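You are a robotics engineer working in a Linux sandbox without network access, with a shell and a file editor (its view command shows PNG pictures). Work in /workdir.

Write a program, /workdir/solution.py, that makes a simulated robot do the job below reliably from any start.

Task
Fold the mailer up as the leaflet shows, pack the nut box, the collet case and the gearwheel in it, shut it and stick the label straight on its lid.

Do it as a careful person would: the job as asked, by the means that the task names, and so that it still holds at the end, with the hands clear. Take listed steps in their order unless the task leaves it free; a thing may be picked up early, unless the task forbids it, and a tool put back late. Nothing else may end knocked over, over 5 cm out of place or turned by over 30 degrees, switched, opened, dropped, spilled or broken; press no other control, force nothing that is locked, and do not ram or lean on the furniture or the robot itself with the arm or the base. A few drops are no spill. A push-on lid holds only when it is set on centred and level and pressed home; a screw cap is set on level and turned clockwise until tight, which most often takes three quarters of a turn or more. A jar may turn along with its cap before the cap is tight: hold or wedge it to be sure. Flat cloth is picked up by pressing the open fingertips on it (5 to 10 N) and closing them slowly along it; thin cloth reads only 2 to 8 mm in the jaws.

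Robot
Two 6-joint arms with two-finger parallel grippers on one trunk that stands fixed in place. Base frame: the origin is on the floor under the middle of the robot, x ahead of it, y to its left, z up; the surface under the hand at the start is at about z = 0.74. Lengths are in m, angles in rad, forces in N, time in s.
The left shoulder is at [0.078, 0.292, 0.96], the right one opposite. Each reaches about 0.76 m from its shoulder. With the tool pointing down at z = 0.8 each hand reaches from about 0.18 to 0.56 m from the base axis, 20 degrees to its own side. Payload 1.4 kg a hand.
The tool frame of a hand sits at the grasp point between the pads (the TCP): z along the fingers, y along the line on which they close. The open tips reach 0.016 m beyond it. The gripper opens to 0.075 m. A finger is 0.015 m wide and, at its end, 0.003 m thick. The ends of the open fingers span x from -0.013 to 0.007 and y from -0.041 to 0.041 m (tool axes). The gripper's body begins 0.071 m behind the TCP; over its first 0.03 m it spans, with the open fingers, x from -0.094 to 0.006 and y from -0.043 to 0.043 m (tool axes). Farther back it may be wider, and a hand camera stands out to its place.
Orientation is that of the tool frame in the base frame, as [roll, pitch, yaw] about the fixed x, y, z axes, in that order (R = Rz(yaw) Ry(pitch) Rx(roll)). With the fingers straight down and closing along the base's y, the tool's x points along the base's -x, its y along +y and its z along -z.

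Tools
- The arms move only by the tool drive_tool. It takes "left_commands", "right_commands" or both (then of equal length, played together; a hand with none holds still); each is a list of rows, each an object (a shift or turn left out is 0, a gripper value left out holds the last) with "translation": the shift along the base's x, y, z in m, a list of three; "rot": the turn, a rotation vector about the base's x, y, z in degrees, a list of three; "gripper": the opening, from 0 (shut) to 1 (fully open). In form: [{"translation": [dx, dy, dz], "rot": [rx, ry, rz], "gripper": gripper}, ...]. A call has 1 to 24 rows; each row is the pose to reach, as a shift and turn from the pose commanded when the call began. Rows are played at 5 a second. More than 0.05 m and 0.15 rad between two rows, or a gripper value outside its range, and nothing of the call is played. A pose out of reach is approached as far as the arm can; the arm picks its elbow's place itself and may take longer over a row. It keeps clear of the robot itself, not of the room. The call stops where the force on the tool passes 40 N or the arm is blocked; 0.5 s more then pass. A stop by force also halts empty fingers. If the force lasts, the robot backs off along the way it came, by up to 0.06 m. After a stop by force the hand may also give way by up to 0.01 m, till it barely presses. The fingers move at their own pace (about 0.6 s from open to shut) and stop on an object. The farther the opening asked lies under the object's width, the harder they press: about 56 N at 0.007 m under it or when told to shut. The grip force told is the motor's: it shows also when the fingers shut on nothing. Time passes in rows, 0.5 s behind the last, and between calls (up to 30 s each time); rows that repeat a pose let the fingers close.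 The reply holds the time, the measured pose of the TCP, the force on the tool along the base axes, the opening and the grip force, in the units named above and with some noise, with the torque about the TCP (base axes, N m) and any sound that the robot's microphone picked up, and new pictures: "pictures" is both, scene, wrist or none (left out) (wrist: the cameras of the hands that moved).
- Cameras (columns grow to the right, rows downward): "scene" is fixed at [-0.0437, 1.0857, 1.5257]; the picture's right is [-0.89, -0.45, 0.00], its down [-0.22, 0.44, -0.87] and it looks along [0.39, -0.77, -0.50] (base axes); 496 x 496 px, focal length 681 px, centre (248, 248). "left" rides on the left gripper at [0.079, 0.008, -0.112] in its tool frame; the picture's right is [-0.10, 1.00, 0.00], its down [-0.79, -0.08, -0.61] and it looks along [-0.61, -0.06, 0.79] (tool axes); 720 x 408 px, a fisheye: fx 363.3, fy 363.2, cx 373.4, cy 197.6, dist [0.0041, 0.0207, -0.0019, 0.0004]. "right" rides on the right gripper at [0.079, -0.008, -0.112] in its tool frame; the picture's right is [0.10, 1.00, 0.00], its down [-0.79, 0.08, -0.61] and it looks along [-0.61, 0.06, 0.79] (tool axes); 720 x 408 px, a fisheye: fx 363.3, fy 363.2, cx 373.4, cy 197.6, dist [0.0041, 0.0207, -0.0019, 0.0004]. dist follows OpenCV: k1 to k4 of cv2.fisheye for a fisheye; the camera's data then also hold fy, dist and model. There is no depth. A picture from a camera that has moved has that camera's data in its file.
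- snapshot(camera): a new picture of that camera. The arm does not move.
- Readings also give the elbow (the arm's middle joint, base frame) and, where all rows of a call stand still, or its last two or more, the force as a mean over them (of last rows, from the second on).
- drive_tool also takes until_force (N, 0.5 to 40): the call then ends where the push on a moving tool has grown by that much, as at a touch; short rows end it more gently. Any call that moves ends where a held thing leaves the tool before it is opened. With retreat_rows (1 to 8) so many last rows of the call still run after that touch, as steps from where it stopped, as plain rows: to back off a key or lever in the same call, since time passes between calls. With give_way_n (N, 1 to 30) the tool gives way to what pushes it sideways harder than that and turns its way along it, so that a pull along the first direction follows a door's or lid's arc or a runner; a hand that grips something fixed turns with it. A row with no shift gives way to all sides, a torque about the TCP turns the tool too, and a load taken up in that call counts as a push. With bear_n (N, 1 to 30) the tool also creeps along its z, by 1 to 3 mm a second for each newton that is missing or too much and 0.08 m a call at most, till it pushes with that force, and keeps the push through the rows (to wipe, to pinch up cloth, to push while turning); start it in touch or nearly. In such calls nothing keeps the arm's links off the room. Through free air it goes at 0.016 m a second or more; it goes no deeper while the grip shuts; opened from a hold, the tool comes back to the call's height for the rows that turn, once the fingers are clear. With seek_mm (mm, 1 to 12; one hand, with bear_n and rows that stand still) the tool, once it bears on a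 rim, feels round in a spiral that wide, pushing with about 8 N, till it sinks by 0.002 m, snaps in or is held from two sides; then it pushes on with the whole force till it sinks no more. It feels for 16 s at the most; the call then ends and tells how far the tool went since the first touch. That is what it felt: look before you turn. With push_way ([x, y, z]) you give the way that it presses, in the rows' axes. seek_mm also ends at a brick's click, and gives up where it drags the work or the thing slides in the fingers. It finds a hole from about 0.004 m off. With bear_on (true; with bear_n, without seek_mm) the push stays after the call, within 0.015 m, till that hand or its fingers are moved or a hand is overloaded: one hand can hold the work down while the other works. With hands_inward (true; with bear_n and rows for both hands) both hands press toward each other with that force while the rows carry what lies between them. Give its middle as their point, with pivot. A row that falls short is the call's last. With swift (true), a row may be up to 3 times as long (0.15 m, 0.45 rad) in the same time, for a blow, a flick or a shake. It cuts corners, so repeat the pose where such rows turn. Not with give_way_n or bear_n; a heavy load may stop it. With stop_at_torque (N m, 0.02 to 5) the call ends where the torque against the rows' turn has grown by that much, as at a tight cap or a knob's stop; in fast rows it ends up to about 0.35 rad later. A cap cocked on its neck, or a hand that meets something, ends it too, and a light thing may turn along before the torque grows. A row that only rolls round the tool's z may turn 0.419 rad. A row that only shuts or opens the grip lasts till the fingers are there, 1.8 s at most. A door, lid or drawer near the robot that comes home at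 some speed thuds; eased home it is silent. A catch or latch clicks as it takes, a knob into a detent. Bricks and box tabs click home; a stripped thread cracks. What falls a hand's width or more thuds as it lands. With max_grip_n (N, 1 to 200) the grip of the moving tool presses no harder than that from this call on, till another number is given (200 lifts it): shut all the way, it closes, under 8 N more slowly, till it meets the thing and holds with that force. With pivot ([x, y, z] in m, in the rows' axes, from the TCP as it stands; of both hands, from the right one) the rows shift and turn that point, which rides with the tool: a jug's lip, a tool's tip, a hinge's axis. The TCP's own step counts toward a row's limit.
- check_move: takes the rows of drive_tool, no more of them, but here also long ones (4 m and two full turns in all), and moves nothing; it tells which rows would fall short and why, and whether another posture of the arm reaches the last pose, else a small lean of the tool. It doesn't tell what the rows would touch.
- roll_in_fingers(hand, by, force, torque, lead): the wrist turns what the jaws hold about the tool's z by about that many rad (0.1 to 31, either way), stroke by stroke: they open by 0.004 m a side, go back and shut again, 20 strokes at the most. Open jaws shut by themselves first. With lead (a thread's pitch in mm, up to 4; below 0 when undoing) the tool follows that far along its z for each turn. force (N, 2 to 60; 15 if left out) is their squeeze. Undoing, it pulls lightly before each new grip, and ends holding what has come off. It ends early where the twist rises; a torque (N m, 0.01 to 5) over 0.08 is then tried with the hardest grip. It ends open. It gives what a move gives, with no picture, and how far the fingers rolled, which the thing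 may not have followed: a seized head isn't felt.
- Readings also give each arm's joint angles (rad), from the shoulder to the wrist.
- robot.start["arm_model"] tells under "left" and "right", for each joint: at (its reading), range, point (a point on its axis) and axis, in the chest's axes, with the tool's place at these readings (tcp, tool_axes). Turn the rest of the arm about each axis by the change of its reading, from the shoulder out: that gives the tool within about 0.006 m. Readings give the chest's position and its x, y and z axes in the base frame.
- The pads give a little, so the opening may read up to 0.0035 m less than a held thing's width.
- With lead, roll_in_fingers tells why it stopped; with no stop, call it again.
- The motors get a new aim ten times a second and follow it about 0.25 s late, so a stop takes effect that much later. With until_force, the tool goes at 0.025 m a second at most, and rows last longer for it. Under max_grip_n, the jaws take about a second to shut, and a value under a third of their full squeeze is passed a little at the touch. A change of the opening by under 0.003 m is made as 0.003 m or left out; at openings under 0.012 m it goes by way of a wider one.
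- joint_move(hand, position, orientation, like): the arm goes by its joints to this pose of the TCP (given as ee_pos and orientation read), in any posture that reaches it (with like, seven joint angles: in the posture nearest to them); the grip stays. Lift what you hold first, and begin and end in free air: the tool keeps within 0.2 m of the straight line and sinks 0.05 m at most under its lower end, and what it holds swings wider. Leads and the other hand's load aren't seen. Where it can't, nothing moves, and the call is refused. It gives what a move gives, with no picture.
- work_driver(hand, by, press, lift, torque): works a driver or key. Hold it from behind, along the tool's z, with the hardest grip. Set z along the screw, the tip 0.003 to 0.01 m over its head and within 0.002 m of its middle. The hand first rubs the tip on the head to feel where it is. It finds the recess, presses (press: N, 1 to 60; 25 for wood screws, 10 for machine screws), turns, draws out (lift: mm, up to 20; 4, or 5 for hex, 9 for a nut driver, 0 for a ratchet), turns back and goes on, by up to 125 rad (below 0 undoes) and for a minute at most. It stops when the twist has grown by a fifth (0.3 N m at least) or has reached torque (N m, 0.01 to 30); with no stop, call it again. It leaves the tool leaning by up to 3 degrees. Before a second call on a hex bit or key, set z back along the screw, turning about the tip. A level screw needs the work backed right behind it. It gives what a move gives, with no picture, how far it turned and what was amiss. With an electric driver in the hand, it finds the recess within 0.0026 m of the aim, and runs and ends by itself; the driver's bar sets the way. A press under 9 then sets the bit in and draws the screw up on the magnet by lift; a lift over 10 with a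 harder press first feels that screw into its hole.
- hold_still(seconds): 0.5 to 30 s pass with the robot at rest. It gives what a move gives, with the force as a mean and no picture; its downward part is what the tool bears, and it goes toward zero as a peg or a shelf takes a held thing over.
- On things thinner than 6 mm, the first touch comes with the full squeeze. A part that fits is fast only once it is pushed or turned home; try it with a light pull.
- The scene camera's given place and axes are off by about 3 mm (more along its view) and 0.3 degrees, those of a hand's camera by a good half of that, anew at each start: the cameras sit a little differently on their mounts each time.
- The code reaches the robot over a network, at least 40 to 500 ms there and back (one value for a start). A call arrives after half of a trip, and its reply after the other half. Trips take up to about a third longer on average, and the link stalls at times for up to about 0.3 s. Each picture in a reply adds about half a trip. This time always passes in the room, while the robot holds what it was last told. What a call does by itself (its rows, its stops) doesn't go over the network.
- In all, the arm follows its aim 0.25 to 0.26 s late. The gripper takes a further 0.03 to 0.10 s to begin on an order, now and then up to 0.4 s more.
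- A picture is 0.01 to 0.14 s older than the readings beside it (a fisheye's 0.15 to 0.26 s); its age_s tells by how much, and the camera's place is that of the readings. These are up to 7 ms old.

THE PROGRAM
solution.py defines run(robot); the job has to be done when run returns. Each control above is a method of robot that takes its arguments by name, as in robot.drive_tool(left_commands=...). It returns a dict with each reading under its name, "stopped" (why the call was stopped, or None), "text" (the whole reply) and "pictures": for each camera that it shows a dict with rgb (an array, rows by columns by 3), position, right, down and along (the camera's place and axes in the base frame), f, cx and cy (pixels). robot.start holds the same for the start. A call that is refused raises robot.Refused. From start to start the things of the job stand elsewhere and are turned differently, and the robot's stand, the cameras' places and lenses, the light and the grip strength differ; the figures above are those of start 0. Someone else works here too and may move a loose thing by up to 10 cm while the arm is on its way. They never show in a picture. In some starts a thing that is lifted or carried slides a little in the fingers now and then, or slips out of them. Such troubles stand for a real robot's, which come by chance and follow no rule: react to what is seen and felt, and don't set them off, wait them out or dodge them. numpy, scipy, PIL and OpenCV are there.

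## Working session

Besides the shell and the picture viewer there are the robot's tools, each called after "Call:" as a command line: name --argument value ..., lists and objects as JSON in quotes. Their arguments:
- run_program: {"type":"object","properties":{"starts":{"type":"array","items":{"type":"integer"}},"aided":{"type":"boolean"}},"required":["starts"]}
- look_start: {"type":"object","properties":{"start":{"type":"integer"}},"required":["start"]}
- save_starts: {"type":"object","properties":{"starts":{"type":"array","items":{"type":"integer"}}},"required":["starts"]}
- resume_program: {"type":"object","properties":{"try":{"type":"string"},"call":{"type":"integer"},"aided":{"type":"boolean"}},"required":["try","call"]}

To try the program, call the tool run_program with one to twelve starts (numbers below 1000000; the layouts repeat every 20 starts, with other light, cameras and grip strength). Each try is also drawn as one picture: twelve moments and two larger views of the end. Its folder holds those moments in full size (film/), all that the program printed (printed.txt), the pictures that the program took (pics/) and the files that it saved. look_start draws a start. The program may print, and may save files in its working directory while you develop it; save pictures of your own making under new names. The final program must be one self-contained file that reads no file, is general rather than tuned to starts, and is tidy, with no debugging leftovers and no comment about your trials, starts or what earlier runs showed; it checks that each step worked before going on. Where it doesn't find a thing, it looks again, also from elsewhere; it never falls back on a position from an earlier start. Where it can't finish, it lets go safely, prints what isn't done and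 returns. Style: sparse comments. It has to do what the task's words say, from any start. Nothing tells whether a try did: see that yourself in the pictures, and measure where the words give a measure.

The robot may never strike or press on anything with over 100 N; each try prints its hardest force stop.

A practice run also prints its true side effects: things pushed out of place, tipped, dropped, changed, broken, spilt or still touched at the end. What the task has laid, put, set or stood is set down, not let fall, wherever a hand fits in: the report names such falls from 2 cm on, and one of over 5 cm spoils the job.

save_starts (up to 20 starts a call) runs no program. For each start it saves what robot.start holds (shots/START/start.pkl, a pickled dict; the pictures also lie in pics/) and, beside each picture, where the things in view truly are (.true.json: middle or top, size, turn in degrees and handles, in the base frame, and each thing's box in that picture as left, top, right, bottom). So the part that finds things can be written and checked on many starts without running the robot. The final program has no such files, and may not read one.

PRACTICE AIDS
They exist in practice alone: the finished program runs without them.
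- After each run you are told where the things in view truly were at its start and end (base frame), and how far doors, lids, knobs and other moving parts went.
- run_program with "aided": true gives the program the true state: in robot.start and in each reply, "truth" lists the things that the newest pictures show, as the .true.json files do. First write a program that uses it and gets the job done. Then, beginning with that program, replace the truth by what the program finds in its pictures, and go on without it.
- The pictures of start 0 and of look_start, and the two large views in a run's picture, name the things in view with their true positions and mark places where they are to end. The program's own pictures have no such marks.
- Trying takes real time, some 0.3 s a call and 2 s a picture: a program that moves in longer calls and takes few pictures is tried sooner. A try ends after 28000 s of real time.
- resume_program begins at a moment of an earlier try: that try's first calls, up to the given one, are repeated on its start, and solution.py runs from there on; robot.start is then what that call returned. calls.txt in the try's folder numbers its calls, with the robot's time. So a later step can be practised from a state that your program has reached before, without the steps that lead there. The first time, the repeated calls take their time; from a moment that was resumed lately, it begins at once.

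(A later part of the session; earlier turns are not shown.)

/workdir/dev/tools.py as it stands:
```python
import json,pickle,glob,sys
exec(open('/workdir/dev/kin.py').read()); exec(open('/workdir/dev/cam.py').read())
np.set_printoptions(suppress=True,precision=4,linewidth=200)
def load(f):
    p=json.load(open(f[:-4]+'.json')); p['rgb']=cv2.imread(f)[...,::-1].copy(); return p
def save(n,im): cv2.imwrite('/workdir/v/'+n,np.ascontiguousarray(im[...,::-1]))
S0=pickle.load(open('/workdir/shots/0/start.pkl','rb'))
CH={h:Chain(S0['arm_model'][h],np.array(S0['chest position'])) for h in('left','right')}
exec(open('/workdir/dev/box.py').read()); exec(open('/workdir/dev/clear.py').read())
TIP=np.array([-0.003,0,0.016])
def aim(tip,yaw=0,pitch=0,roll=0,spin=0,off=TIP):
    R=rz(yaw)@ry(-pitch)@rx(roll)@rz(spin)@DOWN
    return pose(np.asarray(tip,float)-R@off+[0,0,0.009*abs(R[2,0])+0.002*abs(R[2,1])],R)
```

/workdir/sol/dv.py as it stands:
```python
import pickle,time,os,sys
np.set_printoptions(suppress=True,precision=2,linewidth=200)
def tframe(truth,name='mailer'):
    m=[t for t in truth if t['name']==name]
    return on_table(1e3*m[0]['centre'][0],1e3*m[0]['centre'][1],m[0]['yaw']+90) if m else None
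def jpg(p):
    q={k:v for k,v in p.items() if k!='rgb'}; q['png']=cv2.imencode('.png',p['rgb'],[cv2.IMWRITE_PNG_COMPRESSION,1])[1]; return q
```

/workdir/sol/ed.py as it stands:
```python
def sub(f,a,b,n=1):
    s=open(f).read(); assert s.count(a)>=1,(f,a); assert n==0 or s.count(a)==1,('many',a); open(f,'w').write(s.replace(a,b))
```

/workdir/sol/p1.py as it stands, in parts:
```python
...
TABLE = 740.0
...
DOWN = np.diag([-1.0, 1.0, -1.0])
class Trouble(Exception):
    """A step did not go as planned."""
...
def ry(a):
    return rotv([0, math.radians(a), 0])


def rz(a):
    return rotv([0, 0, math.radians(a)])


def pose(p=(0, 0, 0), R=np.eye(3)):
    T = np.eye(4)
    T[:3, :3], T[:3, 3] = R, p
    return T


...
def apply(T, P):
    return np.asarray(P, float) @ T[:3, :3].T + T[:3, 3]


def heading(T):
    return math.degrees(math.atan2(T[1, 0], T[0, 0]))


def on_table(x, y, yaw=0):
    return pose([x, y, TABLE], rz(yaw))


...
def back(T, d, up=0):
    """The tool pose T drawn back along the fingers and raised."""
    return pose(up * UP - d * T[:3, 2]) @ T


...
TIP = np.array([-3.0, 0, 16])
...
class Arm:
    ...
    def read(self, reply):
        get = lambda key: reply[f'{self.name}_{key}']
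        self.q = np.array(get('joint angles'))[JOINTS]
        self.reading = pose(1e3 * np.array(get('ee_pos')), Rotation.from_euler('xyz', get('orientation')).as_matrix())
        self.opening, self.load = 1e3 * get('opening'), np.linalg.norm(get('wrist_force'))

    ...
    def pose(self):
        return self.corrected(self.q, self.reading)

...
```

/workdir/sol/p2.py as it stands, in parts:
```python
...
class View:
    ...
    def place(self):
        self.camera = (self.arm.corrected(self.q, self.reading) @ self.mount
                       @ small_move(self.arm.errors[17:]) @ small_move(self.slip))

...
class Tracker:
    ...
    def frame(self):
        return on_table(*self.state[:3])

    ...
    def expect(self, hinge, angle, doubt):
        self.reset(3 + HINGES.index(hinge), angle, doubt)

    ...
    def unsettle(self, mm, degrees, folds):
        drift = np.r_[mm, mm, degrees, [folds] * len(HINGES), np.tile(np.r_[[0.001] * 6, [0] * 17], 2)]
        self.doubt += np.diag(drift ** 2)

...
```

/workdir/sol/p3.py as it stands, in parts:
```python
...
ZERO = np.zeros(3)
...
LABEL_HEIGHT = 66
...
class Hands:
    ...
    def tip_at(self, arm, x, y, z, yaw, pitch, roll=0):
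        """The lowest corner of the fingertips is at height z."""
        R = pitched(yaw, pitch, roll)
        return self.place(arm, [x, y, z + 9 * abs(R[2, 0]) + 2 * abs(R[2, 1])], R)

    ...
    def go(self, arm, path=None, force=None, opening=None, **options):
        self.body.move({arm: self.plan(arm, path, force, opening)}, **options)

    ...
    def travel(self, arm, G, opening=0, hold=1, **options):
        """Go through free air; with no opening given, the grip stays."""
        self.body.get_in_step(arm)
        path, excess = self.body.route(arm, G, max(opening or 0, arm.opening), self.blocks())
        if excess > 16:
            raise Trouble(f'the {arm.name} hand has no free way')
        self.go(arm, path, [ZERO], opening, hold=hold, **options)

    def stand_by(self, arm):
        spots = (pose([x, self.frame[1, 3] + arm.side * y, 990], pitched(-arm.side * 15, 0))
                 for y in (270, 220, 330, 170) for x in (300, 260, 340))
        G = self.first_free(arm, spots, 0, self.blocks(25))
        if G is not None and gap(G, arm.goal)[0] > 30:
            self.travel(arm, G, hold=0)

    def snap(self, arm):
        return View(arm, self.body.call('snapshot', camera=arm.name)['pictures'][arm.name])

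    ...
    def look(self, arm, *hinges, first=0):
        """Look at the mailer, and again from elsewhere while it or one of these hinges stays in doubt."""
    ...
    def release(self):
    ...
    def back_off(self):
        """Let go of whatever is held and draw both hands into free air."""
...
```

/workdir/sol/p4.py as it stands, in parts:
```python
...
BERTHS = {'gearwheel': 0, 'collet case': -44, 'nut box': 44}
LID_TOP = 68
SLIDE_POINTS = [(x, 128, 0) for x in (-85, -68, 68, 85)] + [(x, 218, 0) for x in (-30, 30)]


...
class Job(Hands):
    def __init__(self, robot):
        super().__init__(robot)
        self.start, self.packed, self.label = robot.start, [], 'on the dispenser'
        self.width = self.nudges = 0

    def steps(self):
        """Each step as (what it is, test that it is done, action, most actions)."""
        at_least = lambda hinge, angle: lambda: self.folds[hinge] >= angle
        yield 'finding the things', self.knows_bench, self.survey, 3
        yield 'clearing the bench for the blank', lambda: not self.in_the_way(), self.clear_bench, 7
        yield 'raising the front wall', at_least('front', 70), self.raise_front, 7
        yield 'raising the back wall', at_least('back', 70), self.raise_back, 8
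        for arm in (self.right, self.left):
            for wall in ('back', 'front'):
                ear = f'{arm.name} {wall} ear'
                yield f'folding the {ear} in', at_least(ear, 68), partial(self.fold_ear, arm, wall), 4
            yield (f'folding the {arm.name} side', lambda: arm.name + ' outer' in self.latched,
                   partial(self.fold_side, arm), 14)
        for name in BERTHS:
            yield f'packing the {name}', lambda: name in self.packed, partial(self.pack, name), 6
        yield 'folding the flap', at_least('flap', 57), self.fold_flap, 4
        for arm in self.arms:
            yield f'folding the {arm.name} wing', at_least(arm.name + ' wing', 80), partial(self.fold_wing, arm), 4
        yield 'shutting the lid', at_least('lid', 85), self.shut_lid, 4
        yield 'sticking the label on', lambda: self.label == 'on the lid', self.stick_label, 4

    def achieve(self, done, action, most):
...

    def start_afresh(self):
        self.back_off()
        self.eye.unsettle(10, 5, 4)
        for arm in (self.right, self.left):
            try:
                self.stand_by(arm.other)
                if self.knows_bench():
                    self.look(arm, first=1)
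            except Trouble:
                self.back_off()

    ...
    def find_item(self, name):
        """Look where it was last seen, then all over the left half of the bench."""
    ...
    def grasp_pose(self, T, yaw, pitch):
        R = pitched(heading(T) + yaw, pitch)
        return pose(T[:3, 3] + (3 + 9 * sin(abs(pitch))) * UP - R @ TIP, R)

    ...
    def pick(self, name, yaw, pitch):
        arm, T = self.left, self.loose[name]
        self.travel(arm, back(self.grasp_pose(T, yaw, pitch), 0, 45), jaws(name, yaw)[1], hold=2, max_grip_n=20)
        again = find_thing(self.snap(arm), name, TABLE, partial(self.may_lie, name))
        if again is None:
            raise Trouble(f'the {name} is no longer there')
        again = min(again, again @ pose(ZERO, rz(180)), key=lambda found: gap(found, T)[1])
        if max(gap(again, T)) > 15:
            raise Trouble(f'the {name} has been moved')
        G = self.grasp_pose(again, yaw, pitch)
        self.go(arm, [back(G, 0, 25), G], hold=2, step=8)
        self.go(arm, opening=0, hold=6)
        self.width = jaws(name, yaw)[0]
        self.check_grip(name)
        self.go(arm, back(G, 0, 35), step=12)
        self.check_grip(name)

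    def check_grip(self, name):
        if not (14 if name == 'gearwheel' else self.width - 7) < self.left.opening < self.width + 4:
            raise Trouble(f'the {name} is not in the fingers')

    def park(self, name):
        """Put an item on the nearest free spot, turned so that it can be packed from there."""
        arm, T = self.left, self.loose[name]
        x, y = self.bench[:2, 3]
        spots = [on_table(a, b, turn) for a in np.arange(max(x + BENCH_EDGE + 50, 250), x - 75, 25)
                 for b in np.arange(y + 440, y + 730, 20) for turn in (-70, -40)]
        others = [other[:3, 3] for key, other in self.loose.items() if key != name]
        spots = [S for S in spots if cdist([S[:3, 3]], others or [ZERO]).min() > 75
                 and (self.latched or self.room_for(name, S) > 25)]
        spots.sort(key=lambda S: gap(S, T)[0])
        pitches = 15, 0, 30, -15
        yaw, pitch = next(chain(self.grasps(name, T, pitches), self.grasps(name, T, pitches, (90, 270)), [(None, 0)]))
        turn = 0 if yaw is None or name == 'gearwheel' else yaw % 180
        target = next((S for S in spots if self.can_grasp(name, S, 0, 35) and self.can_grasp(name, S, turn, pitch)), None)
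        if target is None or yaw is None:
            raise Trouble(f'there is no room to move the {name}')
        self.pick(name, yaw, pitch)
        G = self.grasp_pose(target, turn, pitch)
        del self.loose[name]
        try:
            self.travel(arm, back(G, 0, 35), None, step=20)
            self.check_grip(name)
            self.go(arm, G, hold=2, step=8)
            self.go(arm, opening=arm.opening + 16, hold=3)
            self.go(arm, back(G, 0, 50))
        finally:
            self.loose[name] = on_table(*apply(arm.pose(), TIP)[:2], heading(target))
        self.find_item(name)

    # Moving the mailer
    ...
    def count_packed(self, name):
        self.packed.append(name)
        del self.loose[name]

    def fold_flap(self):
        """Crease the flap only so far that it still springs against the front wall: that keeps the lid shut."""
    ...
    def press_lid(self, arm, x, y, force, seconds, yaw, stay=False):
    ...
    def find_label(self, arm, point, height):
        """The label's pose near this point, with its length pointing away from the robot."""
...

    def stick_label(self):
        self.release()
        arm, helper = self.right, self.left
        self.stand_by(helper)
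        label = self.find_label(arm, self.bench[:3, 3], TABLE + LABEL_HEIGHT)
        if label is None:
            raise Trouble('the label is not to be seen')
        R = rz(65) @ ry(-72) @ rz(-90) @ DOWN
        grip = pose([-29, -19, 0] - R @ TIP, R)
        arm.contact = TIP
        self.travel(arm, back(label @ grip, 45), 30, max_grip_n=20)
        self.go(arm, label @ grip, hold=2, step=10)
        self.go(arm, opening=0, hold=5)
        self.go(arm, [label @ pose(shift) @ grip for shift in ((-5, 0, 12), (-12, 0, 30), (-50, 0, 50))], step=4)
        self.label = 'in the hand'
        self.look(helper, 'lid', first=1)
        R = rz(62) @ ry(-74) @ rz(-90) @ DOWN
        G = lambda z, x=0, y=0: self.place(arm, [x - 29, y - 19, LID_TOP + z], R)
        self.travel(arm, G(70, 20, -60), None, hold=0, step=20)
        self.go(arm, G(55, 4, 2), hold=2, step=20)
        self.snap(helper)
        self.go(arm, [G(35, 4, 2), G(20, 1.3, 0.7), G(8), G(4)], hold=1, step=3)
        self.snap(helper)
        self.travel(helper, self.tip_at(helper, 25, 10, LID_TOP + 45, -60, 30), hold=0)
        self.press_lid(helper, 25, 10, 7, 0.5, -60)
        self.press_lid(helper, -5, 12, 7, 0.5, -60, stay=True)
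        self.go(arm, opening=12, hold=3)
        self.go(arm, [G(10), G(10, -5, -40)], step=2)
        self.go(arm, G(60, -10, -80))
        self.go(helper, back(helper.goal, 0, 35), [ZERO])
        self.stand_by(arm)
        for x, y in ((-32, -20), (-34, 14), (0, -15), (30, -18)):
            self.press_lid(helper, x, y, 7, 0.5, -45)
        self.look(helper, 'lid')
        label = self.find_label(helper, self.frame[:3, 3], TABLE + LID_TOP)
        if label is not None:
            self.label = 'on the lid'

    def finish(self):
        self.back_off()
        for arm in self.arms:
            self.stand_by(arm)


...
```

```bash
cd /workdir/sol; cat p2.py
```

```text
# ---------------------------------------------------------------- pictures

TABLE_TINT = np.array([-0.43, 0, -0.19])


def small_move(v):
    return pose(v[:3], rotv(v[3:]))


def twist(axis, point):
    return np.r_[np.cross(point, axis), axis]


def twists_of(T):
    """Shifts along and turns about the axes of a frame."""
    return [np.r_[a, 0, 0, 0] for a in T[:3, :3].T] + [twist(a, T[:3, 3]) for a in T[:3, :3].T]


def sample(image, uv):
    uv = uv.astype(np.float32)
    return cv2.remap(image, uv[..., 0], uv[..., 1], cv2.INTER_LINEAR)


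def climb(score, start, steps, halvings):
    """Pattern search for the best score."""
    x, steps = np.array(start, float), np.array(steps, float)
    best = score(x)
    for _ in range(halvings + 1):
        for _ in range(8):
            before = best
            for i in np.flatnonzero(steps):
                for sign in (1, -1):
                    trial = x.copy()
                    trial[i] += sign * steps[i]
                    value = score(trial)
                    if value > best:
                        x, best = trial, value
                        break
            if best == before:
                break
        steps /= 2
    return x, best


class View:
    """A picture from a hand camera, with its colour cast taken out and the hands masked."""

    def __init__(self, arm, picture):
        self.arm, self.q, self.reading, self.opening = arm, arm.q, arm.reading, arm.opening
        self.focal, self.centre = np.array([picture['f'], picture['fy']]), np.array([picture['cx'], picture['cy']])
        self.lens = np.r_[picture['dist'][::-1], 1]
        axes = Rotation.from_matrix(np.transpose([picture['right'], picture['down'], picture['along']])).as_matrix()
        self.mount = inv(arm.reading) @ pose(1e3 * np.array(picture['position']), axes)
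        self.slip = np.zeros(6)
        self.place()
        log = np.log(cv2.GaussianBlur(picture['rgb'].astype(np.float32), (0, 0), 0.8) + 4)
        tint = (log - log[..., 1:2])[::4, ::4]
        table = (np.abs(tint - TABLE_TINT).max(2) < 0.17) & (log[::4, ::4, 1] > 3.9)
        if table.sum() > 300:
            arm.cast = np.median(tint[table], 0) - TABLE_TINT + np.percentile(log[::4, ::4, 1][table], 70)
        log -= np.float32(arm.cast)
        self.light, self.red, self.blue = log.mean(2), log[..., 0] - log[..., 1], log[..., 2] - log[..., 1]
        self.card = np.clip(np.minimum((self.red - self.blue - 0.17) / 0.15, (self.red + 0.13) / 0.12), -1, 1)
        solid = lambda mask, size: cv2.morphologyEx(np.uint8(mask), cv2.MORPH_OPEN, np.ones((size, size))) > 0
        self.free = np.float32(~solid((self.light < -0.55) & (np.abs(self.red) < 0.16) & (np.abs(self.blue) < 0.2), 5))
        for hand, margin in ((arm, 1.5), (arm.other, 6)):
            self.mask_hand(hand, margin)
        red, blue = cv2.blur(self.red, (5, 5)), cv2.blur(self.blue, (5, 5))
        brown = (self.card > -0.5) & ((red < np.interp(self.light, [-1, -0.5], [0, 0.04])) | (blue > -0.8 * red))
        self.clear = self.free * ~solid(brown, 7)
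        card = self.card * self.clear - 0.5 * (self.free - self.clear)
        self.coarse = cv2.resize(card, None, fx=1 / 3, fy=1 / 3, interpolation=cv2.INTER_AREA)

    def place(self):
        self.camera = (self.arm.corrected(self.q, self.reading) @ self.mount
                       @ small_move(self.arm.errors[17:]) @ small_move(self.slip))

    def mask_hand(self, hand, margin):
        corners = np.vstack([np.eye(3), -np.eye(3)]) @ self.camera[:3, :3].T
        for part in hand_parts(hand.opening):
            part = part[:12] if hand is self.arm else part[:14]
            P = (apply(hand.pose(), part[:, :3])[:, None] + (part[:, 3, None, None] + margin) * corners).reshape(-1, 3)
            P = P[apply(inv(self.camera), P)[:, 2] > 10]
            if len(P) > 2:
                cv2.fillConvexPoly(self.free, cv2.convexHull(np.int32(self.project(P))), 0)

    def project(self, P):
        Y = (P - self.camera[:3, 3]) @ self.camera[:3, :3]
        r = np.hypot(Y[..., 0], Y[..., 1]) + 1e-9
        t = np.minimum(np.arctan2(r, Y[..., 2]), 1.6)
        return self.centre + self.focal * Y[..., :2] * (t * np.polyval(self.lens, t * t) / r)[..., None]

    def rays(self, uv):
        xy = (uv - self.centre) / self.focal
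        t = r = np.linalg.norm(xy, axis=-1, keepdims=True) + 1e-9
        for _ in range(5):
            t = r / np.polyval(self.lens, t * t)
        return np.concatenate([np.sin(t) * xy / r, np.cos(t)], -1) @ self.camera[:3, :3].T

    def at_height(self, uv, z):
        rays = self.rays(uv)
        return self.camera[:3, 3] + rays * (z - self.camera[2, 3]) / np.minimum(rays[..., 2:], -1e-3)

    def across(self, P, along, outward):
        """For points on edges: their pixels, the edges' normals there, and how twists shift the edges."""
        uv = self.project(P)
        J = np.stack([self.project(P + 0.01 * e) - uv for e in np.eye(3)], 2) / 0.01
        n = np.einsum('nij,nj->ni', J, along)[:, ::-1] * [1, -1]
        n /= np.linalg.norm(n, axis=1, keepdims=True) + 1e-9
        g = np.einsum('ni,nij->nj', n, J)
        sign = np.where((g * outward).sum(1, keepdims=True) < 0, -1, 1)
        return uv, n * sign, np.c_[g, np.cross(P, g)] * sign

    def profiles(self, image, uv, normals, reach):
        return sample(image, uv[:, None] + np.arange(-reach - 3, reach + 3.1, 0.5)[:, None] * normals[:, None])


def strongest(steps, reach):
    """Where along each profile the step is largest, near ones preferred; also its size and index."""
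    places = np.arange(-reach, reach + 0.1, 0.5)
    k = (steps * (1 - 0.4 * (places / reach) ** 2)).argmax(1)
    size = steps[np.arange(len(k)), k]
    weight = np.maximum(steps - 0.6 * size[:, None], 0) * (np.abs(places - places[k, None]) < 2.1) + 1e-9
    return (weight * places).sum(1) / weight.sum(1), size, k


def falls(profiles):
    return (profiles[:, 2:-10] + profiles[:, 4:-8] - profiles[:, 8:-4] - profiles[:, 10:-2]) / 2


# ---------------------------------------------------------------- following the mailer

def edge_samples():
    found = []
    for index, (*_, outline) in enumerate(PANELS.values()):
        turning = np.sign(cv2.contourArea(outline, True))
        for a, b in zip(outline, np.roll(outline, -1, 0)):
            length = np.linalg.norm(b - a)
            t = (b - a) / length
            for u in np.linspace(3, length - 3, int(length / 5.5)) if length > 11 else ():
                found.append([index, *(a + u * t), CARD / 2, *t, 0, turning * t[1], -turning * t[0], 0])
    found = np.array(found)
    return found[:, 0].astype(int), found[:, 1:4], found[:, 4:7], found[:, 7:]


def panel_map():
    image = np.full((600, 600), -1, np.int16)
    for index, (*_, outline) in enumerate(PANELS.values()):
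        cv2.fillPoly(image, [np.int32((outline[:, ::-1] + 300) * 8)], index, shift=3)
    return image


def carries(hinge, name):
    return name is not None and (name == hinge or carries(hinge, PANELS[name][0]))


EDGE_PANEL, EDGE_POINT, EDGE_ALONG, EDGE_OUT = edge_samples()
PANEL_MAP = panel_map()
CARRIED = np.array([[True] * 3 + [carries(hinge, name) for hinge in HINGES] for name in PANELS])
OUTLINES = [np.vstack([np.linspace([*a, CARD / 2], [*b, CARD / 2], 1 + int(np.linalg.norm(b - a) / 30), False)
                       for a, b in zip(outline, np.roll(outline, -1, 0))]) for *_, outline in PANELS.values()]
SLIP_DOUBT = np.r_[[0.7] * 3, [0.002] * 3]
# The outline of a finger's end as its camera sees it: point, direction and outward side.
FINGER_EDGES = np.array([(x, 0.2, 16, 1, 0, 0, 0, -1, 0) for x in (1, -1, -3, -5)]
                        + [(4, 6.87 - 0.185 * z, z, 0, -0.18, 1, 0, 1, 0) for z in (14, 12, 10, 8)]
                        + [(4, y, 18.3, 0, 1, 0, 0, 0, 1) for y in (1.8, 2.1, 2.4)])


def first_hit(T, origin, rays):
    """Distance to and index of the first panel on each ray."""
    o = np.einsum('kji,kj->ki', T[:, :3, :3], origin - T[:, :3, 3])
    d = rays @ T[:, :3, :3]
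    t = (CARD / 2 - o[:, None, 2]) / (d[..., 2] + 1e-12)
    cell = np.clip(o[:, None, :2] + t[..., None] * d[..., :2] + 300.5, 0, 599).astype(int)
    t[(PANEL_MAP[cell[..., 0], cell[..., 1]] != np.arange(len(T))[:, None]) | (t < 0)] = np.inf
    return t.min(0), t.argmin(0)


class Tracker:
    """A Kalman filter over the mailer's place, its folds and the errors of both arms."""
    SHAPE = 3 + len(HINGES)

    def __init__(self, arms):
        self.doubt = np.diag(np.r_[300, 300, 90, [0.3] * len(HINGES), ARM_DOUBT, ARM_DOUBT] ** 2)
        self.state = np.zeros(len(self.doubt))
        self.slots = dict(zip(arms, np.arange(self.SHAPE, len(self.state)).reshape(2, -1)))
        for arm, slots in self.slots.items():
            arm.errors = self.state[slots[0]:slots[-1] + 1]

    @property
    def frame(self):
        return on_table(*self.state[:3])

    @property
    def folds(self):
        return dict(zip(HINGES, self.state[3:].tolist()))

    def reset(self, index, value, doubt):
        self.state[index] = value
        self.doubt[index] = self.doubt[:, index] = 0
        self.doubt[index, index] = doubt ** 2

    def expect(self, hinge, angle, doubt):
        self.reset(3 + HINGES.index(hinge), angle, doubt)

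    def doubt_of(self, hinge):
        return np.diag(self.doubt)[3 + HINGES.index(hinge)] ** 0.5

    def expect_at(self, frame, mm, degrees):
        for index, (value, doubt) in enumerate(((frame[0, 3], mm), (frame[1, 3], mm), (heading(frame), degrees))):
            self.reset(index, value, doubt)

    def unsettle(self, mm, degrees, folds):
        drift = np.r_[mm, mm, degrees, [folds] * len(HINGES), np.tile(np.r_[[0.001] * 6, [0] * 17], 2)]
        self.doubt += np.diag(drift ** 2)

    @staticmethod
    def panels(shape):
        return np.array(list(unfold(on_table(*shape[:3]), dict(zip(HINGES, shape[3:]))).values()))

    def cover(self, views, shape):
        """How well the mailer in this shape covers what looks like card."""
        P = np.vstack([apply(T, outline) for T, outline in zip(self.panels(shape), OUTLINES)])
        total, ends = 0, np.cumsum([len(outline) for outline in OUTLINES])[:-1]
        for view in views:
            image = np.zeros(view.coarse.shape, np.uint8)
            for polygon in np.split(np.int32((view.project(P) - 1) / 3 * 16), ends):
                cv2.fillPoly(image, [polygon], 1, shift=4)
            total += view.coarse[image > 0].sum()
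        return total

    def search(self, views, wide):
        """A rough shape from the covered area alone."""
        prior, doubt = self.state[:self.SHAPE].copy(), np.sqrt(np.diag(self.doubt))[:self.SHAPE]
        doubt[:3] = np.maximum(doubt[:3], [60, 60, 20] if wide else 0)
        score = lambda shape: self.cover(views, shape) - 6 * np.log1p(((shape - prior) / doubt) ** 2 / 2).sum()
        shape, loose = prior.copy(), 3 + np.flatnonzero(doubt[3:] > 6)
        place = np.r_[np.minimum(doubt[:3], [32, 32, 8]), np.zeros(len(HINGES))]
        for _ in range(2):
            if doubt[0] > 2:
                shape = climb(score, shape, place, 1 + int(math.log2(place[0] / 2)))[0]
            for i in loose:
                trials = np.tile(shape, (25, 1))
                trials[:, i] = np.clip(prior[i] + np.linspace(-3, 3, 25) * doubt[i], -20, 150)
                shape = max([shape, *trials], key=score)
        return shape

    def measure(self, view, reach):
        """Offsets of the seen edges from the expected ones, their weights, and how the state moves them."""
        T, eye = self.panels(self.state[:self.SHAPE]), view.camera[:3, 3]
        R = T[EDGE_PANEL, :3, :3]
        P, along, out = (np.einsum('nij,nj->ni', R, v) for v in (EDGE_POINT, EDGE_ALONG, EDGE_OUT))
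        P += T[EDGE_PANEL, :3, 3]
        distance = np.linalg.norm(P - eye, axis=1)
        sight = (P - eye) / distance[:, None]
        facing, side = (R[:, :, 2] * sight).sum(1), (out * sight).sum(1)
        uv, n, _ = view.across(P, along, out)
        seen = (sample(view.clear, uv[None])[0] > 0.99) & (first_hit(T, eye, sight)[0] > distance - 6)
        rim = P - (np.sign(facing) * np.clip(side / 0.05, -1, 1))[:, None] * R[:, :, 2] * CARD / 2
        behind, which = first_hit(T, eye, view.rays(view.project(rim) + 3 * n))
        outer = np.isinf(behind)
        seen &= outer | (behind > distance + 8) | (np.abs((T[which, :3, 2] * R[:, :, 2]).sum(1)) < 0.8)
        seen &= np.abs((along * sight).sum(1)) < 0.95
        if not seen.any():
            return np.zeros(0), np.zeros(0), np.zeros((0, len(self.state) + 6)), np.zeros(0, bool)
        outer = outer[seen]
        uv, n, rows = view.across(np.where(outer[:, None], rim[seen], P[seen]), along[seen], out[seen])

        card, clear = (view.profiles(image, uv, n, reach) for image in (view.card, view.clear))
        usable = np.minimum(clear[:, :-12], clear[:, 12:]) > 0.99
        offset, size, _ = strongest(falls(card) * usable, reach)
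        light = view.profiles(view.light, uv, n, reach)
        contrast = np.abs(falls(light))
        inner_offset, inner_size, _ = strongest(contrast * usable * (np.minimum(card[:, :-12], card[:, 12:]) > 0), reach)
        offset = np.where(outer, offset, inner_offset)
        weight = np.where(outer, size > 0.8, 0.25 * (inner_size > 0.15))

        shape = [np.r_[1, 0, 0, 0, 0, 0], np.r_[0, 1, 0, 0, 0, 0], twist(UP, T[0, :3, 3]) * math.radians(1)]
        shape += [twist(F[:3, :3] @ PANELS[name][2], apply(F, PANELS[name][1])) * math.radians(1)
                  for name, F in zip(HINGES, T[1:])]
        arm = view.arm
        points, axes, _ = arm.chain(view.q + arm.offsets(view.q))
        joints = np.c_[np.cross(points, axes), axes]
        errors = np.vstack([joints, joints * (view.q - arm.q0)[:, None], twists_of(pose(arm.points[0]))[:5],
                            twists_of(view.camera)])
        J = np.zeros((len(uv), len(self.state) + 6))
        J[:, :self.SHAPE] = rows @ np.transpose(shape) * CARRIED[EDGE_PANEL[seen]]
        J[:, self.slots[arm]] = -rows @ errors.T
        J[:, -6:] = -rows @ errors[-6:].T
        return offset, weight, J, outer & usable[:, usable.shape[1] // 2] & ((weight > 0) | (light[:, -4] > -0.55))

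    def refine(self, views, shape):
        """Fit edges, beginning from a rough shape. Returns the share of the outline that fits and the new doubt."""
        n = len(self.state)
        prior = np.r_[self.state, np.zeros(6 * len(views))]
        known = np.diag(np.r_[np.zeros(n), np.tile(SLIP_DOUBT ** -2, len(views))])
        known[:n, :n] = np.linalg.inv(self.doubt)
        x = np.r_[shape, self.state[self.SHAPE:], np.concatenate([view.slip for view in views])]
        for reach in (14, 10, 7, 5, 4, 3):
            self.adopt(views, x)
            offset, weight, parts, outer = zip(*(self.measure(view, reach) for view in views))
            J = np.vstack([np.c_[part[:, :n], np.kron(np.eye(len(views))[i], part[:, n:])] for i, part in enumerate(parts)])
            offset, weight, outer = map(np.concatenate, (offset, weight, outer))
            step = np.zeros(len(x))
            for _ in range(4):
                w = weight / (1 + ((offset - J @ step) / (0.3 * reach)) ** 2) ** 2 / (0.5 * reach) ** 2
                H = known + J.T @ (J * w[:, None])
                step = np.linalg.solve(H, J.T @ (w * offset) + known @ (prior - x))
            x = x + step
        self.adopt(views, x)
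        good = (weight > 0) & (np.abs(offset - J @ step) < 2)
        return (good & outer).sum() / (outer.sum() + 10), np.linalg.inv(H)[:n, :n]

    def adopt(self, views, x):
        self.state[:] = x[:len(self.state)]
        for view, slip in zip(views, x[len(self.state):].reshape(-1, 6)):
            view.slip = slip
            view.place()

    def observe(self, views):
        """Update the state from pictures; False if the mailer cannot be made out in them."""
        before, doubt, slips = self.state.copy(), self.doubt.copy(), [view.slip for view in views]
        for wide in (False, True):
            shape = self.search(views, wide)
            if wide:
                self.unsettle(60, 20, 4)
            self.fit, fitted = self.refine(views, shape)
            if self.fit > 0.6:
                self.doubt = fitted
                return True
            self.doubt = doubt.copy()
            self.adopt(views, np.concatenate([before, *slips]))
        return False

    def find_flat(self, view):
        """The place of the flat blank in a picture from an arm that is not calibrated yet."""
        v, u = np.nonzero(cv2.erode(view.coarse, np.ones((7, 7))) > 0.5)
        P = view.at_height(3.0 * np.c_[u, v], TABLE)
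        P = P[(np.abs(P[:, 0] - 450) < 300) & (np.abs(P[:, 1]) < 500)]
        if len(P) < 200:
            return None
        score = lambda place: self.cover([view], np.r_[place, [0] * len(HINGES)])
        starts = [np.r_[np.median(P[:, :2], 0) - 50 * rz(yaw)[:2, 0], yaw] for yaw in range(-60, 61, 30)]
        return on_table(*max((climb(score, start, [32, 32, 8], 3) for start in starts), key=lambda found: found[1])[0])

    def observe_flat(self, view):
        found = self.find_flat(view)
        if found is None:
            return False
        if self.doubt[0, 0] > 100 ** 2:
            self.expect_at(found, 99, 30)
        shift = inv(view.camera) @ self.frame @ inv(found) @ view.camera
        view.slip = np.r_[shift[:3, 3], logr(shift[:3, :3])]
        view.place()
        return self.observe([view])

    def check_mount(self, view):
        """The open fingertips show how the camera truly sits on the hand."""
        edges = np.vstack([(FINGER_EDGES + np.eye(9)[1] * view.opening / 2) * np.tile([1, s, 1], 3) for s in (1, -1)])
        slots = self.slots[view.arm][17:]
        mount, known = self.state[slots].copy(), np.linalg.inv(self.doubt[np.ix_(slots, slots)])
        for reach in (9, 6, 4, 3):
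            view.camera = view.mount @ small_move(mount)
            uv, n, rows = view.across(edges[:, :3], edges[:, 3:6], edges[:, 6:])
            light = view.profiles(np.exp(view.light), uv, n, reach)
            offset, size, _ = strongest(-falls(light) * (light[:, :-12] < 0.65), reach)
            J = -rows @ np.transpose(twists_of(view.camera))
            w = (size > 0.12) / (1 + (offset / reach * 2) ** 2) / 0.8 ** 2
            H = known + J.T @ (J * w[:, None])
            mount += np.linalg.solve(H, J.T @ (w * offset) + known @ (self.state[slots] - mount))
        self.state[slots], self.doubt[np.ix_(slots, slots)] = mount, np.linalg.inv(H)
        view.place()


# ---------------------------------------------------------------- loose things

def prism(outline, *heights):
    return np.array([(x, y, z) for x, y in outline for z in heights])


def rectangle(length, width):
    return [(a * length / 2, b * width / 2) for a in (-1, 0, 1) for b in (-1, 0, 1)]


SHAPES = {'nut box': prism(rectangle(56, 36), 0, 17), 'collet case': prism(rectangle(59, 37), 0, 10),
          'gearwheel': prism([(19 * cos(a), 19 * sin(a)) for a in range(0, 360, 20)], 8, 12),
          'label': prism(rectangle(85, 60), 0)}
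ITEMS = list(SHAPES)[:3]


def colour_of(view, name):
    """How much each pixel looks like this thing, from -1 to 1; print and small parts are closed over."""
    if name == 'nut box':
        like = (view.blue - view.red - 0.65) / 0.3
    elif name == 'collet case':
        like = np.minimum(view.red + 0.15, cv2.dilate(view.red + view.blue, np.ones((11, 11))) - 0.15) / 0.1
    elif name == 'gearwheel':
        like = np.minimum(np.minimum(view.light + 0.1, view.red + 0.2) / 0.1, (0.4 - view.red + view.blue) / 0.06)
    else:
        like = np.minimum((view.light - 0.15) / 0.15, (0.14 - np.maximum(np.abs(view.red), -view.blue)) / 0.05)
    size = int(np.clip(4800 / (view.camera[2, 3] - TABLE), 17, 45) / (3 if name == 'gearwheel' else 1)) | 1
    disc = cv2.getStructuringElement(cv2.MORPH_ELLIPSE, (size, size))
    return cv2.morphologyEx(np.clip(cv2.medianBlur(like, 3), -1, 1), cv2.MORPH_CLOSE, disc)


def fill(view, like, P):
    """The summed likeness within the outline of these points, and the outline's area."""
    hull = cv2.convexHull(np.float32(view.project(P)))[:, 0]
    low, high = np.int32(hull.min(0)) - 1, np.int32(hull.max(0)) + 3
    low, high = np.maximum(low, 0), np.minimum(high, like.shape[::-1])
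    if (high <= low).any():
        return 0, 1
    mask = np.zeros(4 * (high - low)[::-1], np.uint8)
    cv2.fillConvexPoly(mask, np.int32((hull - low + 0.375) * 64), 255, shift=4)
    mask = cv2.resize(mask, tuple(high - low), interpolation=cv2.INTER_AREA)
    return (mask * like[low[1]:high[1], low[0]:high[0]]).sum() / 255, cv2.contourArea(hull)


def find_thing(view, name, height, where):
    """The pose of a thing that lies at this height and at a point that `where` accepts, or None."""
    like, shape = colour_of(view, name) * view.free, SHAPES[name]
    posed = lambda p: pose([p[0], p[1], height], rz(p[2]))
    score = lambda p: fill(view, like, apply(posed(p), shape))[0]
    _, _, stats, centres = cv2.connectedComponentsWithStats(np.uint8(like > 0))
    best, found = 0.6, None
    for area, centre in zip(stats[1:, 4], view.at_height(centres[1:], height + shape[:, 2].mean())):
        if area < 80 or not where(centre) or not 0.4 < area / fill(view, like, apply(posed(centre), shape))[1] < 1.8:
            continue
        starts = [np.r_[centre[:2], yaw] for yaw in (range(-60, 91, 30) if name != 'gearwheel' else [0])]
        place, inside = climb(score, max(starts, key=score), [4, 4, 8 * (name != 'gearwheel')], 4)
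        size = fill(view, like, apply(posed(place), shape))[1]
        spill = fill(view, np.maximum(like, 0), apply(posed(place), 1.5 * shape))[0] - inside
        if (inside - 0.5 * spill) / size > best:
            best, found = (inside - 0.5 * spill) / size, posed(place)
    return found
```

```bash
cd /workdir/sol; cat > e1.py <<'EOF'
from ed import sub
sub('p4.py',"""        self.width = self.nudges = 0
""","""        self.width = self.nudges = 0
        self.taken_at = None
""")
sub('p4.py',"""    def start_afresh(self):
        self.back_off()
        self.eye.unsettle(10, 5, 4)
        for arm in (self.right, self.left):
""","""    def start_afresh(self):
        self.put_back()
        self.back_off()
        self.eye.unsettle(10, 5, 4)
        for arm in [self.left] if self.label == 'in the hand' else [self.right, self.left]:
""")
sub('p4.py',"""        self.check_grip(name)
        self.go(arm, back(G, 0, 35), step=12)
        self.check_grip(name)

    def check_grip(self, name):
        if not (14 if name == 'gearwheel' else self.width - 7) < self.left.opening < self.width + 4:
            raise Trouble(f'the {name} is not in the fingers')
""","""        self.check_grip(name)
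        self.taken_at = G
        self.go(arm, back(G, 0, 35), step=12)
        self.check_grip(name)

    def check_grip(self, name):
        if not (14 if name == 'gearwheel' else self.width - 7) < self.left.opening < self.width + 4:
            raise Trouble(f'the {name} is not in the fingers')

    def set_down(self, G):
        arm = self.left
        self.travel(arm, back(G, 0, 35), None, step=20)
        self.go(arm, G, hold=2, step=8)
        self.go(arm, opening=max(arm.opening, self.width) + 16, hold=3)
        self.taken_at = None
        self.go(arm, back(G, 0, 50))

    def put_back(self):
        \"\"\"An item that is still in the fingers goes back to where it came from.\"\"\"
        arm, G, self.taken_at = self.left, self.taken_at, None
        if G is not None and arm.opening > 12:
            with suppress(Trouble):
                self.go(arm, back(arm.goal, 0, max(0, TABLE + 110 - arm.goal[2, 3])), [ZERO], step=12)
                self.set_down(G)
""")
sub('p4.py',"""        G = self.grasp_pose(target, turn, pitch)
        del self.loose[name]
        try:
            self.travel(arm, back(G, 0, 35), None, step=20)
            self.check_grip(name)
            self.go(arm, G, hold=2, step=8)
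            self.go(arm, opening=arm.opening + 16, hold=3)
            self.go(arm, back(G, 0, 50))
        finally:
            self.loose[name] = on_table(*apply(arm.pose(), TIP)[:2], heading(target))
        self.find_item(name)
""","""        self.set_down(self.grasp_pose(target, turn, pitch))
        self.loose[name] = target
        self.find_item(name)
""")
sub('p4.py',"""        arm, T = self.left, self.loose[name]
        x, y = self.bench[:2, 3]
        spots""","""        T = self.loose[name]
        x, y = self.bench[:2, 3]
        spots""")
sub('p4.py',"""        self.packed.append(name)
        del self.loose[name]
""","""        self.packed.append(name)
        self.taken_at = None
        del self.loose[name]
""")
sub('p4.py',"""        yield 'sticking the label on', lambda: self.label == 'on the lid', self.stick_label, 4
""","""        yield 'sticking the label on', lambda: self.label == 'stuck', self.stick_label, 5
        yield 'pressing the lid home', at_least('lid', 85), self.shut_lid, 3
""")
sub('p4.py',"self.raise_front, 7","self.raise_front, 10")
sub('p4.py',"self.raise_back, 8","self.raise_back, 10")
sub('p4.py',"partial(self.fold_ear, arm, wall), 4","partial(self.fold_ear, arm, wall), 5")
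sub('p4.py',"partial(self.fold_side, arm), 14","partial(self.fold_side, arm), 18")
s=open('p4.py').read()
a=s.index("    def stick_label(self):"); b=s.index("    def finish(self):")
s=s[:a]+'''    def stick_label(self):
        self.release()
        if self.label == 'on the dispenser':
            self.peel_label(self.right)
        if self.label == 'in the hand':
            self.lay_label(self.right, self.left)
        self.smooth_label(self.left)

    def peel_label(self, arm):
        """Pinch the corner that stands out over the dispenser and draw the label off."""
        self.stand_by(arm.other)
        label = self.find_label(arm, self.bench[:3, 3], TABLE + LABEL_HEIGHT)
        if label is None:
            raise Trouble('the label is not to be seen')
        R = rz(65) @ ry(-72) @ rz(-90) @ DOWN
        grip = pose(LABEL_GRIP - R @ TIP, R)
        arm.contact = TIP
        self.travel(arm, back(label @ grip, 45), 30, max_grip_n=20)
        self.go(arm, label @ grip, hold=2, step=10)
        self.go(arm, opening=0, hold=5)
        self.label = 'in the hand'
        self.go(arm, [label @ pose(shift) @ grip for shift in ((-5, 0, 12), (-12, 0, 30), (-50, 0, 50))], step=4)

    def lay_label(self, arm, helper):
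        """Hold the label over the lid, let the other hand press its free end down, then slip out from under it."""
        self.look(helper, 'lid', first=1)
        R = rz(62) @ ry(-74) @ rz(-90) @ DOWN
        G = lambda z, x=0, y=0: self.place(arm, LABEL_GRIP + [x, y, LID_TOP + z], R)
        self.travel(arm, G(70, 20, -60), None, hold=0, step=20)
        self.go(arm, G(55, 4, 2), hold=2, step=20)
        self.snap(helper)
        self.go(arm, [G(35, 4, 2), G(20, 1.3, 0.7), G(8), G(4)], hold=1, step=3)
        self.snap(helper)
        self.travel(helper, self.tip_at(helper, 25, 10, LID_TOP + 45, -60, 30), hold=0)
        self.press_lid(helper, 25, 10, 7, 0.5, -60)
        self.press_lid(helper, -5, 12, 7, 0.5, -60, stay=True)
        self.go(arm, opening=12, hold=3)
        self.label = 'on the lid'
        self.go(arm, [G(10), G(10, -5, -40)], step=2)
        self.go(arm, G(60, -10, -80))
        self.go(helper, back(helper.goal, 0, 35), [ZERO])

    def smooth_label(self, arm):
        self.stand_by(arm.other)
        self.travel(arm, self.tip_at(arm, -32, -20, LID_TOP + 45, -45, 30), hold=0)
        for x, y in ((-32, -20), (-34, 14), (0, -15), (30, -18)):
            self.press_lid(arm, x, y, 7, 0.5, -45)
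        self.expect(lid=(88, 6))
        self.look(arm, 'lid')
        if self.find_label(arm, self.frame[:3, 3], TABLE + LID_TOP) is None:
            raise Trouble('the label is not on the lid')
        self.label = 'stuck'

'''+s[b:]
s=s.replace("LID_TOP = 68\n","LID_TOP = 68\nLABEL_GRIP = np.array([-29, -19, 0])\n")
open('p4.py','w').write(s)
EOF
python3 e1.py && export OMP_NUM_THREADS=1 OPENBLAS_NUM_THREADS=1 && grep -n "label" dry.py | head; timeout 500 python3 dry.py 2 6 2>&1 | tail -8; ./mk TMAX=3000 FIX=15 "FILM=('peel_label','lay_label')"
```

```text
15:    job=Job(R); b=job.body; lx,ly=TR['label']['centre'][:2]
50:                elif not(e.name=='label' and 'stick_label' in where()): note(n+' '+e.name,1e3*e.d(P).min(),12)
82:        if name=='label': return pose([1e3*lx,1e3*ly,806]) if h==806 else job.frame@pose([0,0,68])
raise_back.lift_back.pinch r disp 2:9
raise_back.pry r disp 2:11
raise_front.bring_to.slide l dev5 2:-10
raise_front.bring_to.slide r label 2:11
raise_front.pry r CMD 2:10 6:9
shut_lid.tuck l CMD 2:8 6:7
shut_lid.tuck r CMD 2:9 6:7
stick_label.smooth_label.press_lid l dev2 2:-6
```

Call:
run_program --starts '[0,1,2,3,5,7,8,10,13,14,17,19]' --aided true

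```text
start 0: the program ran to its end; ended at 1793 s after 710 calls; force stops 0; side effects: none; picture: runs/110_start0/film.png
truly, at the start (base frame, m): mailer middle [0.42, -0.067, 0.741], turned -92.0 degrees; nut box middle [0.379, 0.254, 0.748], turned 179.0 degrees; mailer inside top [0.424, -0.067, 0.743], turned -92.0 degrees; collet case middle [0.407, 0.375, 0.748], turned -47.0 degrees; gearwheel middle [0.479, 0.252, 0.748], turned -157.0 degrees; label middle [0.61, -0.28, 0.806], turned -90.0 degrees; mailer front wall middle [0.337, -0.064, 0.741], turned to 0.0 degrees (shut 90.0, open 0.0); mailer right front ear middle [0.334, -0.166, 0.741], turned to -0.0 degrees (shut 90.0, open 0.0); mailer right outer wall middle [0.416, -0.183, 0.741], turned to -0.0 degrees (shut 90.0, open 0.0); mailer left front ear middle [0.342, 0.039, 0.741], turned to -0.0 degrees (shut 90.0, open 0.0); mailer right wall top middle [0.414, -0.218, 0.741], turned to -0.0 degrees (shut 90.0, open 0.0); mailer right inner wall middle [0.413, -0.253, 0.741], turned to -0.0 degrees (shut 90.0, open 0.0); mailer left outer wall middle [0.425, 0.049, 0.741], turned to -0.0 degrees (shut 90.0, open 0.0); mailer back wall middle [0.504, -0.07, 0.741], turned to -0.0 degrees (shut 90.0, open 0.0); mailer right back ear middle [0.499, -0.172, 0.741], turned to 0.0 degrees (shut 90.0, open 0.0); mailer left wall top middle [0.426, 0.085, 0.741], turned to -0.0 degrees (shut 90.0, open 0.0)
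truly, at the end (base frame, m): mailer middle [0.393, -0.042, 0.741], turned -87.0 degrees; label middle [0.61, -0.28, 0.806], turned -90.0 degrees; mailer left wall top middle [0.388, 0.038, 0.807], turned to 84.2 degrees (shut 90.0, open 0.0); mailer left lid wing middle [0.388, 0.025, 0.792], turned to 101.6 degrees (shut 90.0, open 0.0); mailer left outer wall middle [0.388, 0.041, 0.774], turned to 89.6 degrees (shut 90.0, open 0.0); mailer lid middle [0.395, -0.042, 0.815], turned to 80.2 degrees (shut 90.0, open 0.0); mailer tuck flap middle [0.345, -0.045, 0.795], turned to 98.0 degrees (shut 90.0, open 0.0); mailer front wall middle [0.341, -0.045, 0.774], turned to 90.0 degrees (shut 90.0, open 0.0); mailer right wall top middle [0.397, -0.123, 0.807], turned to 87.5 degrees (shut 90.0, open 0.0); mailer right lid wing middle [0.395, -0.11, 0.792], turned to 101.6 degrees (shut 90.0, open 0.0); mailer right outer wall middle [0.398, -0.126, 0.774], turned to 89.6 degrees (shut 90.0, open 0.0); leaflet middle [0.632, 0.309, 0.873], turned -88.0 degrees; red gear guard middle [0.39, -0.585, 0.765], turned -90.0 degrees; motor module middle [0.29, -0.581, 0.766], turned -90.0 degrees; headstock middle [0.319, -0.675, 0.776], turned -90.0 degrees; spindle gear middle [0.5, -0.643, 0.767], turned 0.0 degrees
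truly, parts that move: mailer front wall turns from 90 (shut) to 0 (open) degrees: 0 at the start, 0 to 146.9 on the way, 90 at the end; mailer right front ear turns from 90 (shut) to 0 (open) degrees: -0 at the start, -27.9 to 137.3 on the way, 89.4 at the end; mailer right outer wall turns from 90 (shut) to 0 (open) degrees: -0 at the start, -0 to 90.4 on the way, 89.6 at the end; mailer left front ear turns from 90 (shut) to 0 (open) degrees: -0 at the start, -27.9 to 145.5 on the way, 89.4 at the end; mailer right wall top turns from 90 (shut) to 0 (open) degrees: -0 at the start, -0 to 91.6 on the way, 87.5 at the end; mailer right inner wall turns from 90 (shut) to 0 (open) degrees: -0 at the start, -0 to 154.4 on the way, 91.8 at the end; mailer left outer wall turns from 90 (shut) to 0 (open) degrees: -0 at the start, -0.1 to 90.4 on the way, 89.6 at the end; mailer back wall turns from 90 (shut) to 0 (open) degrees: -0 at the start, -0 to 145.8 on the way, 90.7 at the end
NOT DONE shutting the lid t1792 troubles 4

start 1: the program ran to its end; ended at 1884 s after 720 calls; force stops 0; side effects: spares collets was dropped, not set down; spares nuts was dropped, not set down; nut box was let fall 22 cm into its place; collet case was let fall 15 cm into its place; picture: runs/110_start1/film.png
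truly, at the start (base frame, m): mailer middle [0.35, -0.121, 0.741], turned -98.0 degrees; nut box middle [0.367, 0.202, 0.748], turned -23.0 degrees; mailer inside top [0.354, -0.122, 0.743], turned -98.0 degrees; collet case middle [0.317, 0.358, 0.748], turned 49.0 degrees; gearwheel middle [0.278, 0.154, 0.748], turned -135.0 degrees; label middle [0.51, -0.33, 0.806], turned -90.0 degrees; mailer front wall middle [0.268, -0.109, 0.741], turned to 0.0 degrees (shut 90.0, open 0.0); mailer left front ear middle [0.283, -0.008, 0.741], turned to -0.0 degrees (shut 90.0, open 0.0); mailer left outer wall middle [0.366, -0.006, 0.741], turned to -0.0 degrees (shut 90.0, open 0.0); mailer back wall middle [0.434, -0.133, 0.741], turned to -0.0 degrees (shut 90.0, open 0.0); mailer right front ear middle [0.254, -0.211, 0.741], turned to -0.0 degrees (shut 90.0, open 0.0); mailer right outer wall middle [0.334, -0.236, 0.741], turned to -0.0 degrees (shut 90.0, open 0.0); mailer left wall top middle [0.371, 0.029, 0.741], turned to -0.0 degrees (shut 90.0, open 0.0); mailer left back ear middle [0.446, -0.031, 0.741], turned to 0.0 degrees (shut 90.0, open 0.0); mailer right back ear middle [0.418, -0.234, 0.741], turned to 0.0 degrees (shut 90.0, open 0.0); mailer right wall top middle [0.329, -0.271, 0.741], turned to -0.0 degrees (shut 90.0, open 0.0)
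truly, at the end (base frame, m): mailer middle [0.381, -0.137, 0.741], turned -91.0 degrees; nut box middle [0.253, 0.11, 0.748], turned -5.0 degrees; mailer inside top [0.385, -0.137, 0.743], turned -91.0 degrees; collet case middle [0.221, 0.159, 0.748], turned 29.0 degrees; gearwheel middle [0.385, -0.135, 0.751], turned -74.0 degrees; label middle [0.51, -0.33, 0.806], turned -90.0 degrees; mailer left lid wing middle [0.431, -0.041, 0.856], turned to 0.7 degrees (shut 90.0, open 0.0); mailer tuck flap middle [0.414, -0.137, 0.931], turned to 28.2 degrees (shut 90.0, open 0.0); mailer right lid wing middle [0.425, -0.233, 0.856], turned to 9.0 degrees (shut 90.0, open 0.0); mailer lid middle [0.43, -0.137, 0.856], turned to 1.0 degrees (shut 90.0, open 0.0); mailer left wall top middle [0.382, -0.056, 0.807], turned to 88.4 degrees (shut 90.0, open 0.0); mailer right wall top middle [0.38, -0.217, 0.807], turned to 88.4 degrees (shut 90.0, open 0.0); mailer left outer wall middle [0.382, -0.053, 0.774], turned to 89.6 degrees (shut 90.0, open 0.0); mailer left inner wall middle [0.382, -0.06, 0.775], turned to 91.0 degrees (shut 90.0, open 0.0); mailer right outer wall middle [0.38, -0.22, 0.774], turned to 89.6 degrees (shut 90.0, open 0.0); mailer right inner wall middle [0.38, -0.213, 0.775], turned to 90.9 degrees (shut 90.0, open 0.0)
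truly, parts that move: mailer front wall turns from 90 (shut) to 0 (open) degrees: 0 at the start, 0 to 146.1 on the way, 90.4 at the end; mailer left front ear turns from 90 (shut) to 0 (open) degrees: -0 at the start, -26.4 to 142.4 on the way, 89.5 at the end; mailer left outer wall turns from 90 (shut) to 0 (open) degrees: -0 at the start, -0 to 90.4 on the way, 89.6 at the end; mailer back wall turns from 90 (shut) to 0 (open) degrees: -0 at the start, -0 to 143.9 on the way, 90.7 at the end; mailer right front ear turns from 90 (shut) to 0 (open) degrees: -0 at the start, -26.4 to 135.7 on the way, 89.9 at the end; mailer right outer wall turns from 90 (shut) to 0 (open) degrees: -0 at the start, -0 to 90.4 on the way, 89.6 at the end; mailer left wall top turns from 90 (shut) to 0 (open) degrees: -0 at the start, -0.1 to 90.6 on the way, 88.4 at the end; mailer left back ear turns from 90 (shut) to 0 (open) degrees: 0 at the start, -16.8 to 145.6 on the way, 89.4 at the end
NOT DONE folding the flap t1884 troubles 1

start 2: the program ran to its end; ended at 1923 s after 752 calls; force stops 1, the hardest at 40 N; side effects: spares nuts was dropped, not set down; nut box was let fall 6 cm into its place; picture: runs/110_start2/film.png
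truly, at the start (base frame, m): mailer middle [0.296, -0.203, 0.741], turned -60.0 degrees; nut box middle [0.288, 0.187, 0.748], turned -130.0 degrees; mailer inside top [0.299, -0.201, 0.743], turned -60.0 degrees; collet case middle [0.292, 0.31, 0.748], turned -179.0 degrees; gearwheel middle [0.255, 0.098, 0.748], turned 174.0 degrees; label middle [0.46, -0.38, 0.806], turned -90.0 degrees; mailer back wall middle [0.368, -0.161, 0.741], turned to -0.0 degrees (shut 90.0, open 0.0); mailer right back ear middle [0.418, -0.25, 0.741], turned to 0.0 degrees (shut 90.0, open 0.0); mailer right outer wall middle [0.354, -0.303, 0.741], turned to -0.0 degrees (shut 90.0, open 0.0); mailer left inner wall middle [0.202, -0.042, 0.741], turned to -0.0 degrees (shut 90.0, open 0.0); mailer front wall middle [0.223, -0.245, 0.741], turned to 0.0 degrees (shut 90.0, open 0.0); mailer right wall top middle [0.372, -0.334, 0.741], turned to -0.0 degrees (shut 90.0, open 0.0); mailer lid middle [0.439, -0.119, 0.741], turned to -0.0 degrees (shut 90.0, open 0.0); mailer left back ear middle [0.315, -0.073, 0.741], turned to 0.0 degrees (shut 90.0, open 0.0); mailer left wall top middle [0.219, -0.072, 0.741], turned to -0.0 degrees (shut 90.0, open 0.0); mailer right front ear middle [0.276, -0.333, 0.741], turned to -0.0 degrees (shut 90.0, open 0.0)
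truly, at the end (base frame, m): mailer middle [0.398, -0.218, 0.741], turned -92.0 degrees; nut box middle [0.38, -0.184, 0.751], turned -5.0 degrees; mailer inside top [0.402, -0.218, 0.743], turned -92.0 degrees; collet case middle [0.394, -0.263, 0.751], turned 175.0 degrees; gearwheel middle [0.39, -0.224, 0.751], turned -119.0 degrees; label middle [0.46, -0.38, 0.806], turned -90.0 degrees; mailer left lid wing middle [0.452, -0.124, 0.856], turned to 0.4 degrees (shut 90.0, open 0.0); mailer tuck flap middle [0.434, -0.219, 0.931], turned to 31.5 degrees (shut 90.0, open 0.0); mailer lid middle [0.449, -0.22, 0.856], turned to -0.8 degrees (shut 90.0, open 0.0); mailer right lid wing middle [0.442, -0.315, 0.856], turned to 9.5 degrees (shut 90.0, open 0.0); mailer left wall top middle [0.401, -0.138, 0.807], turned to 89.3 degrees (shut 90.0, open 0.0); mailer right wall top middle [0.396, -0.298, 0.807], turned to 89.5 degrees (shut 90.0, open 0.0); mailer left outer wall middle [0.401, -0.135, 0.774], turned to 89.6 degrees (shut 90.0, open 0.0); mailer left inner wall middle [0.401, -0.142, 0.775], turned to 90.1 degrees (shut 90.0, open 0.0); mailer right outer wall middle [0.395, -0.302, 0.774], turned to 89.6 degrees (shut 90.0, open 0.0); mailer right inner wall middle [0.396, -0.294, 0.775], turned to 89.8 degrees (shut 90.0, open 0.0)
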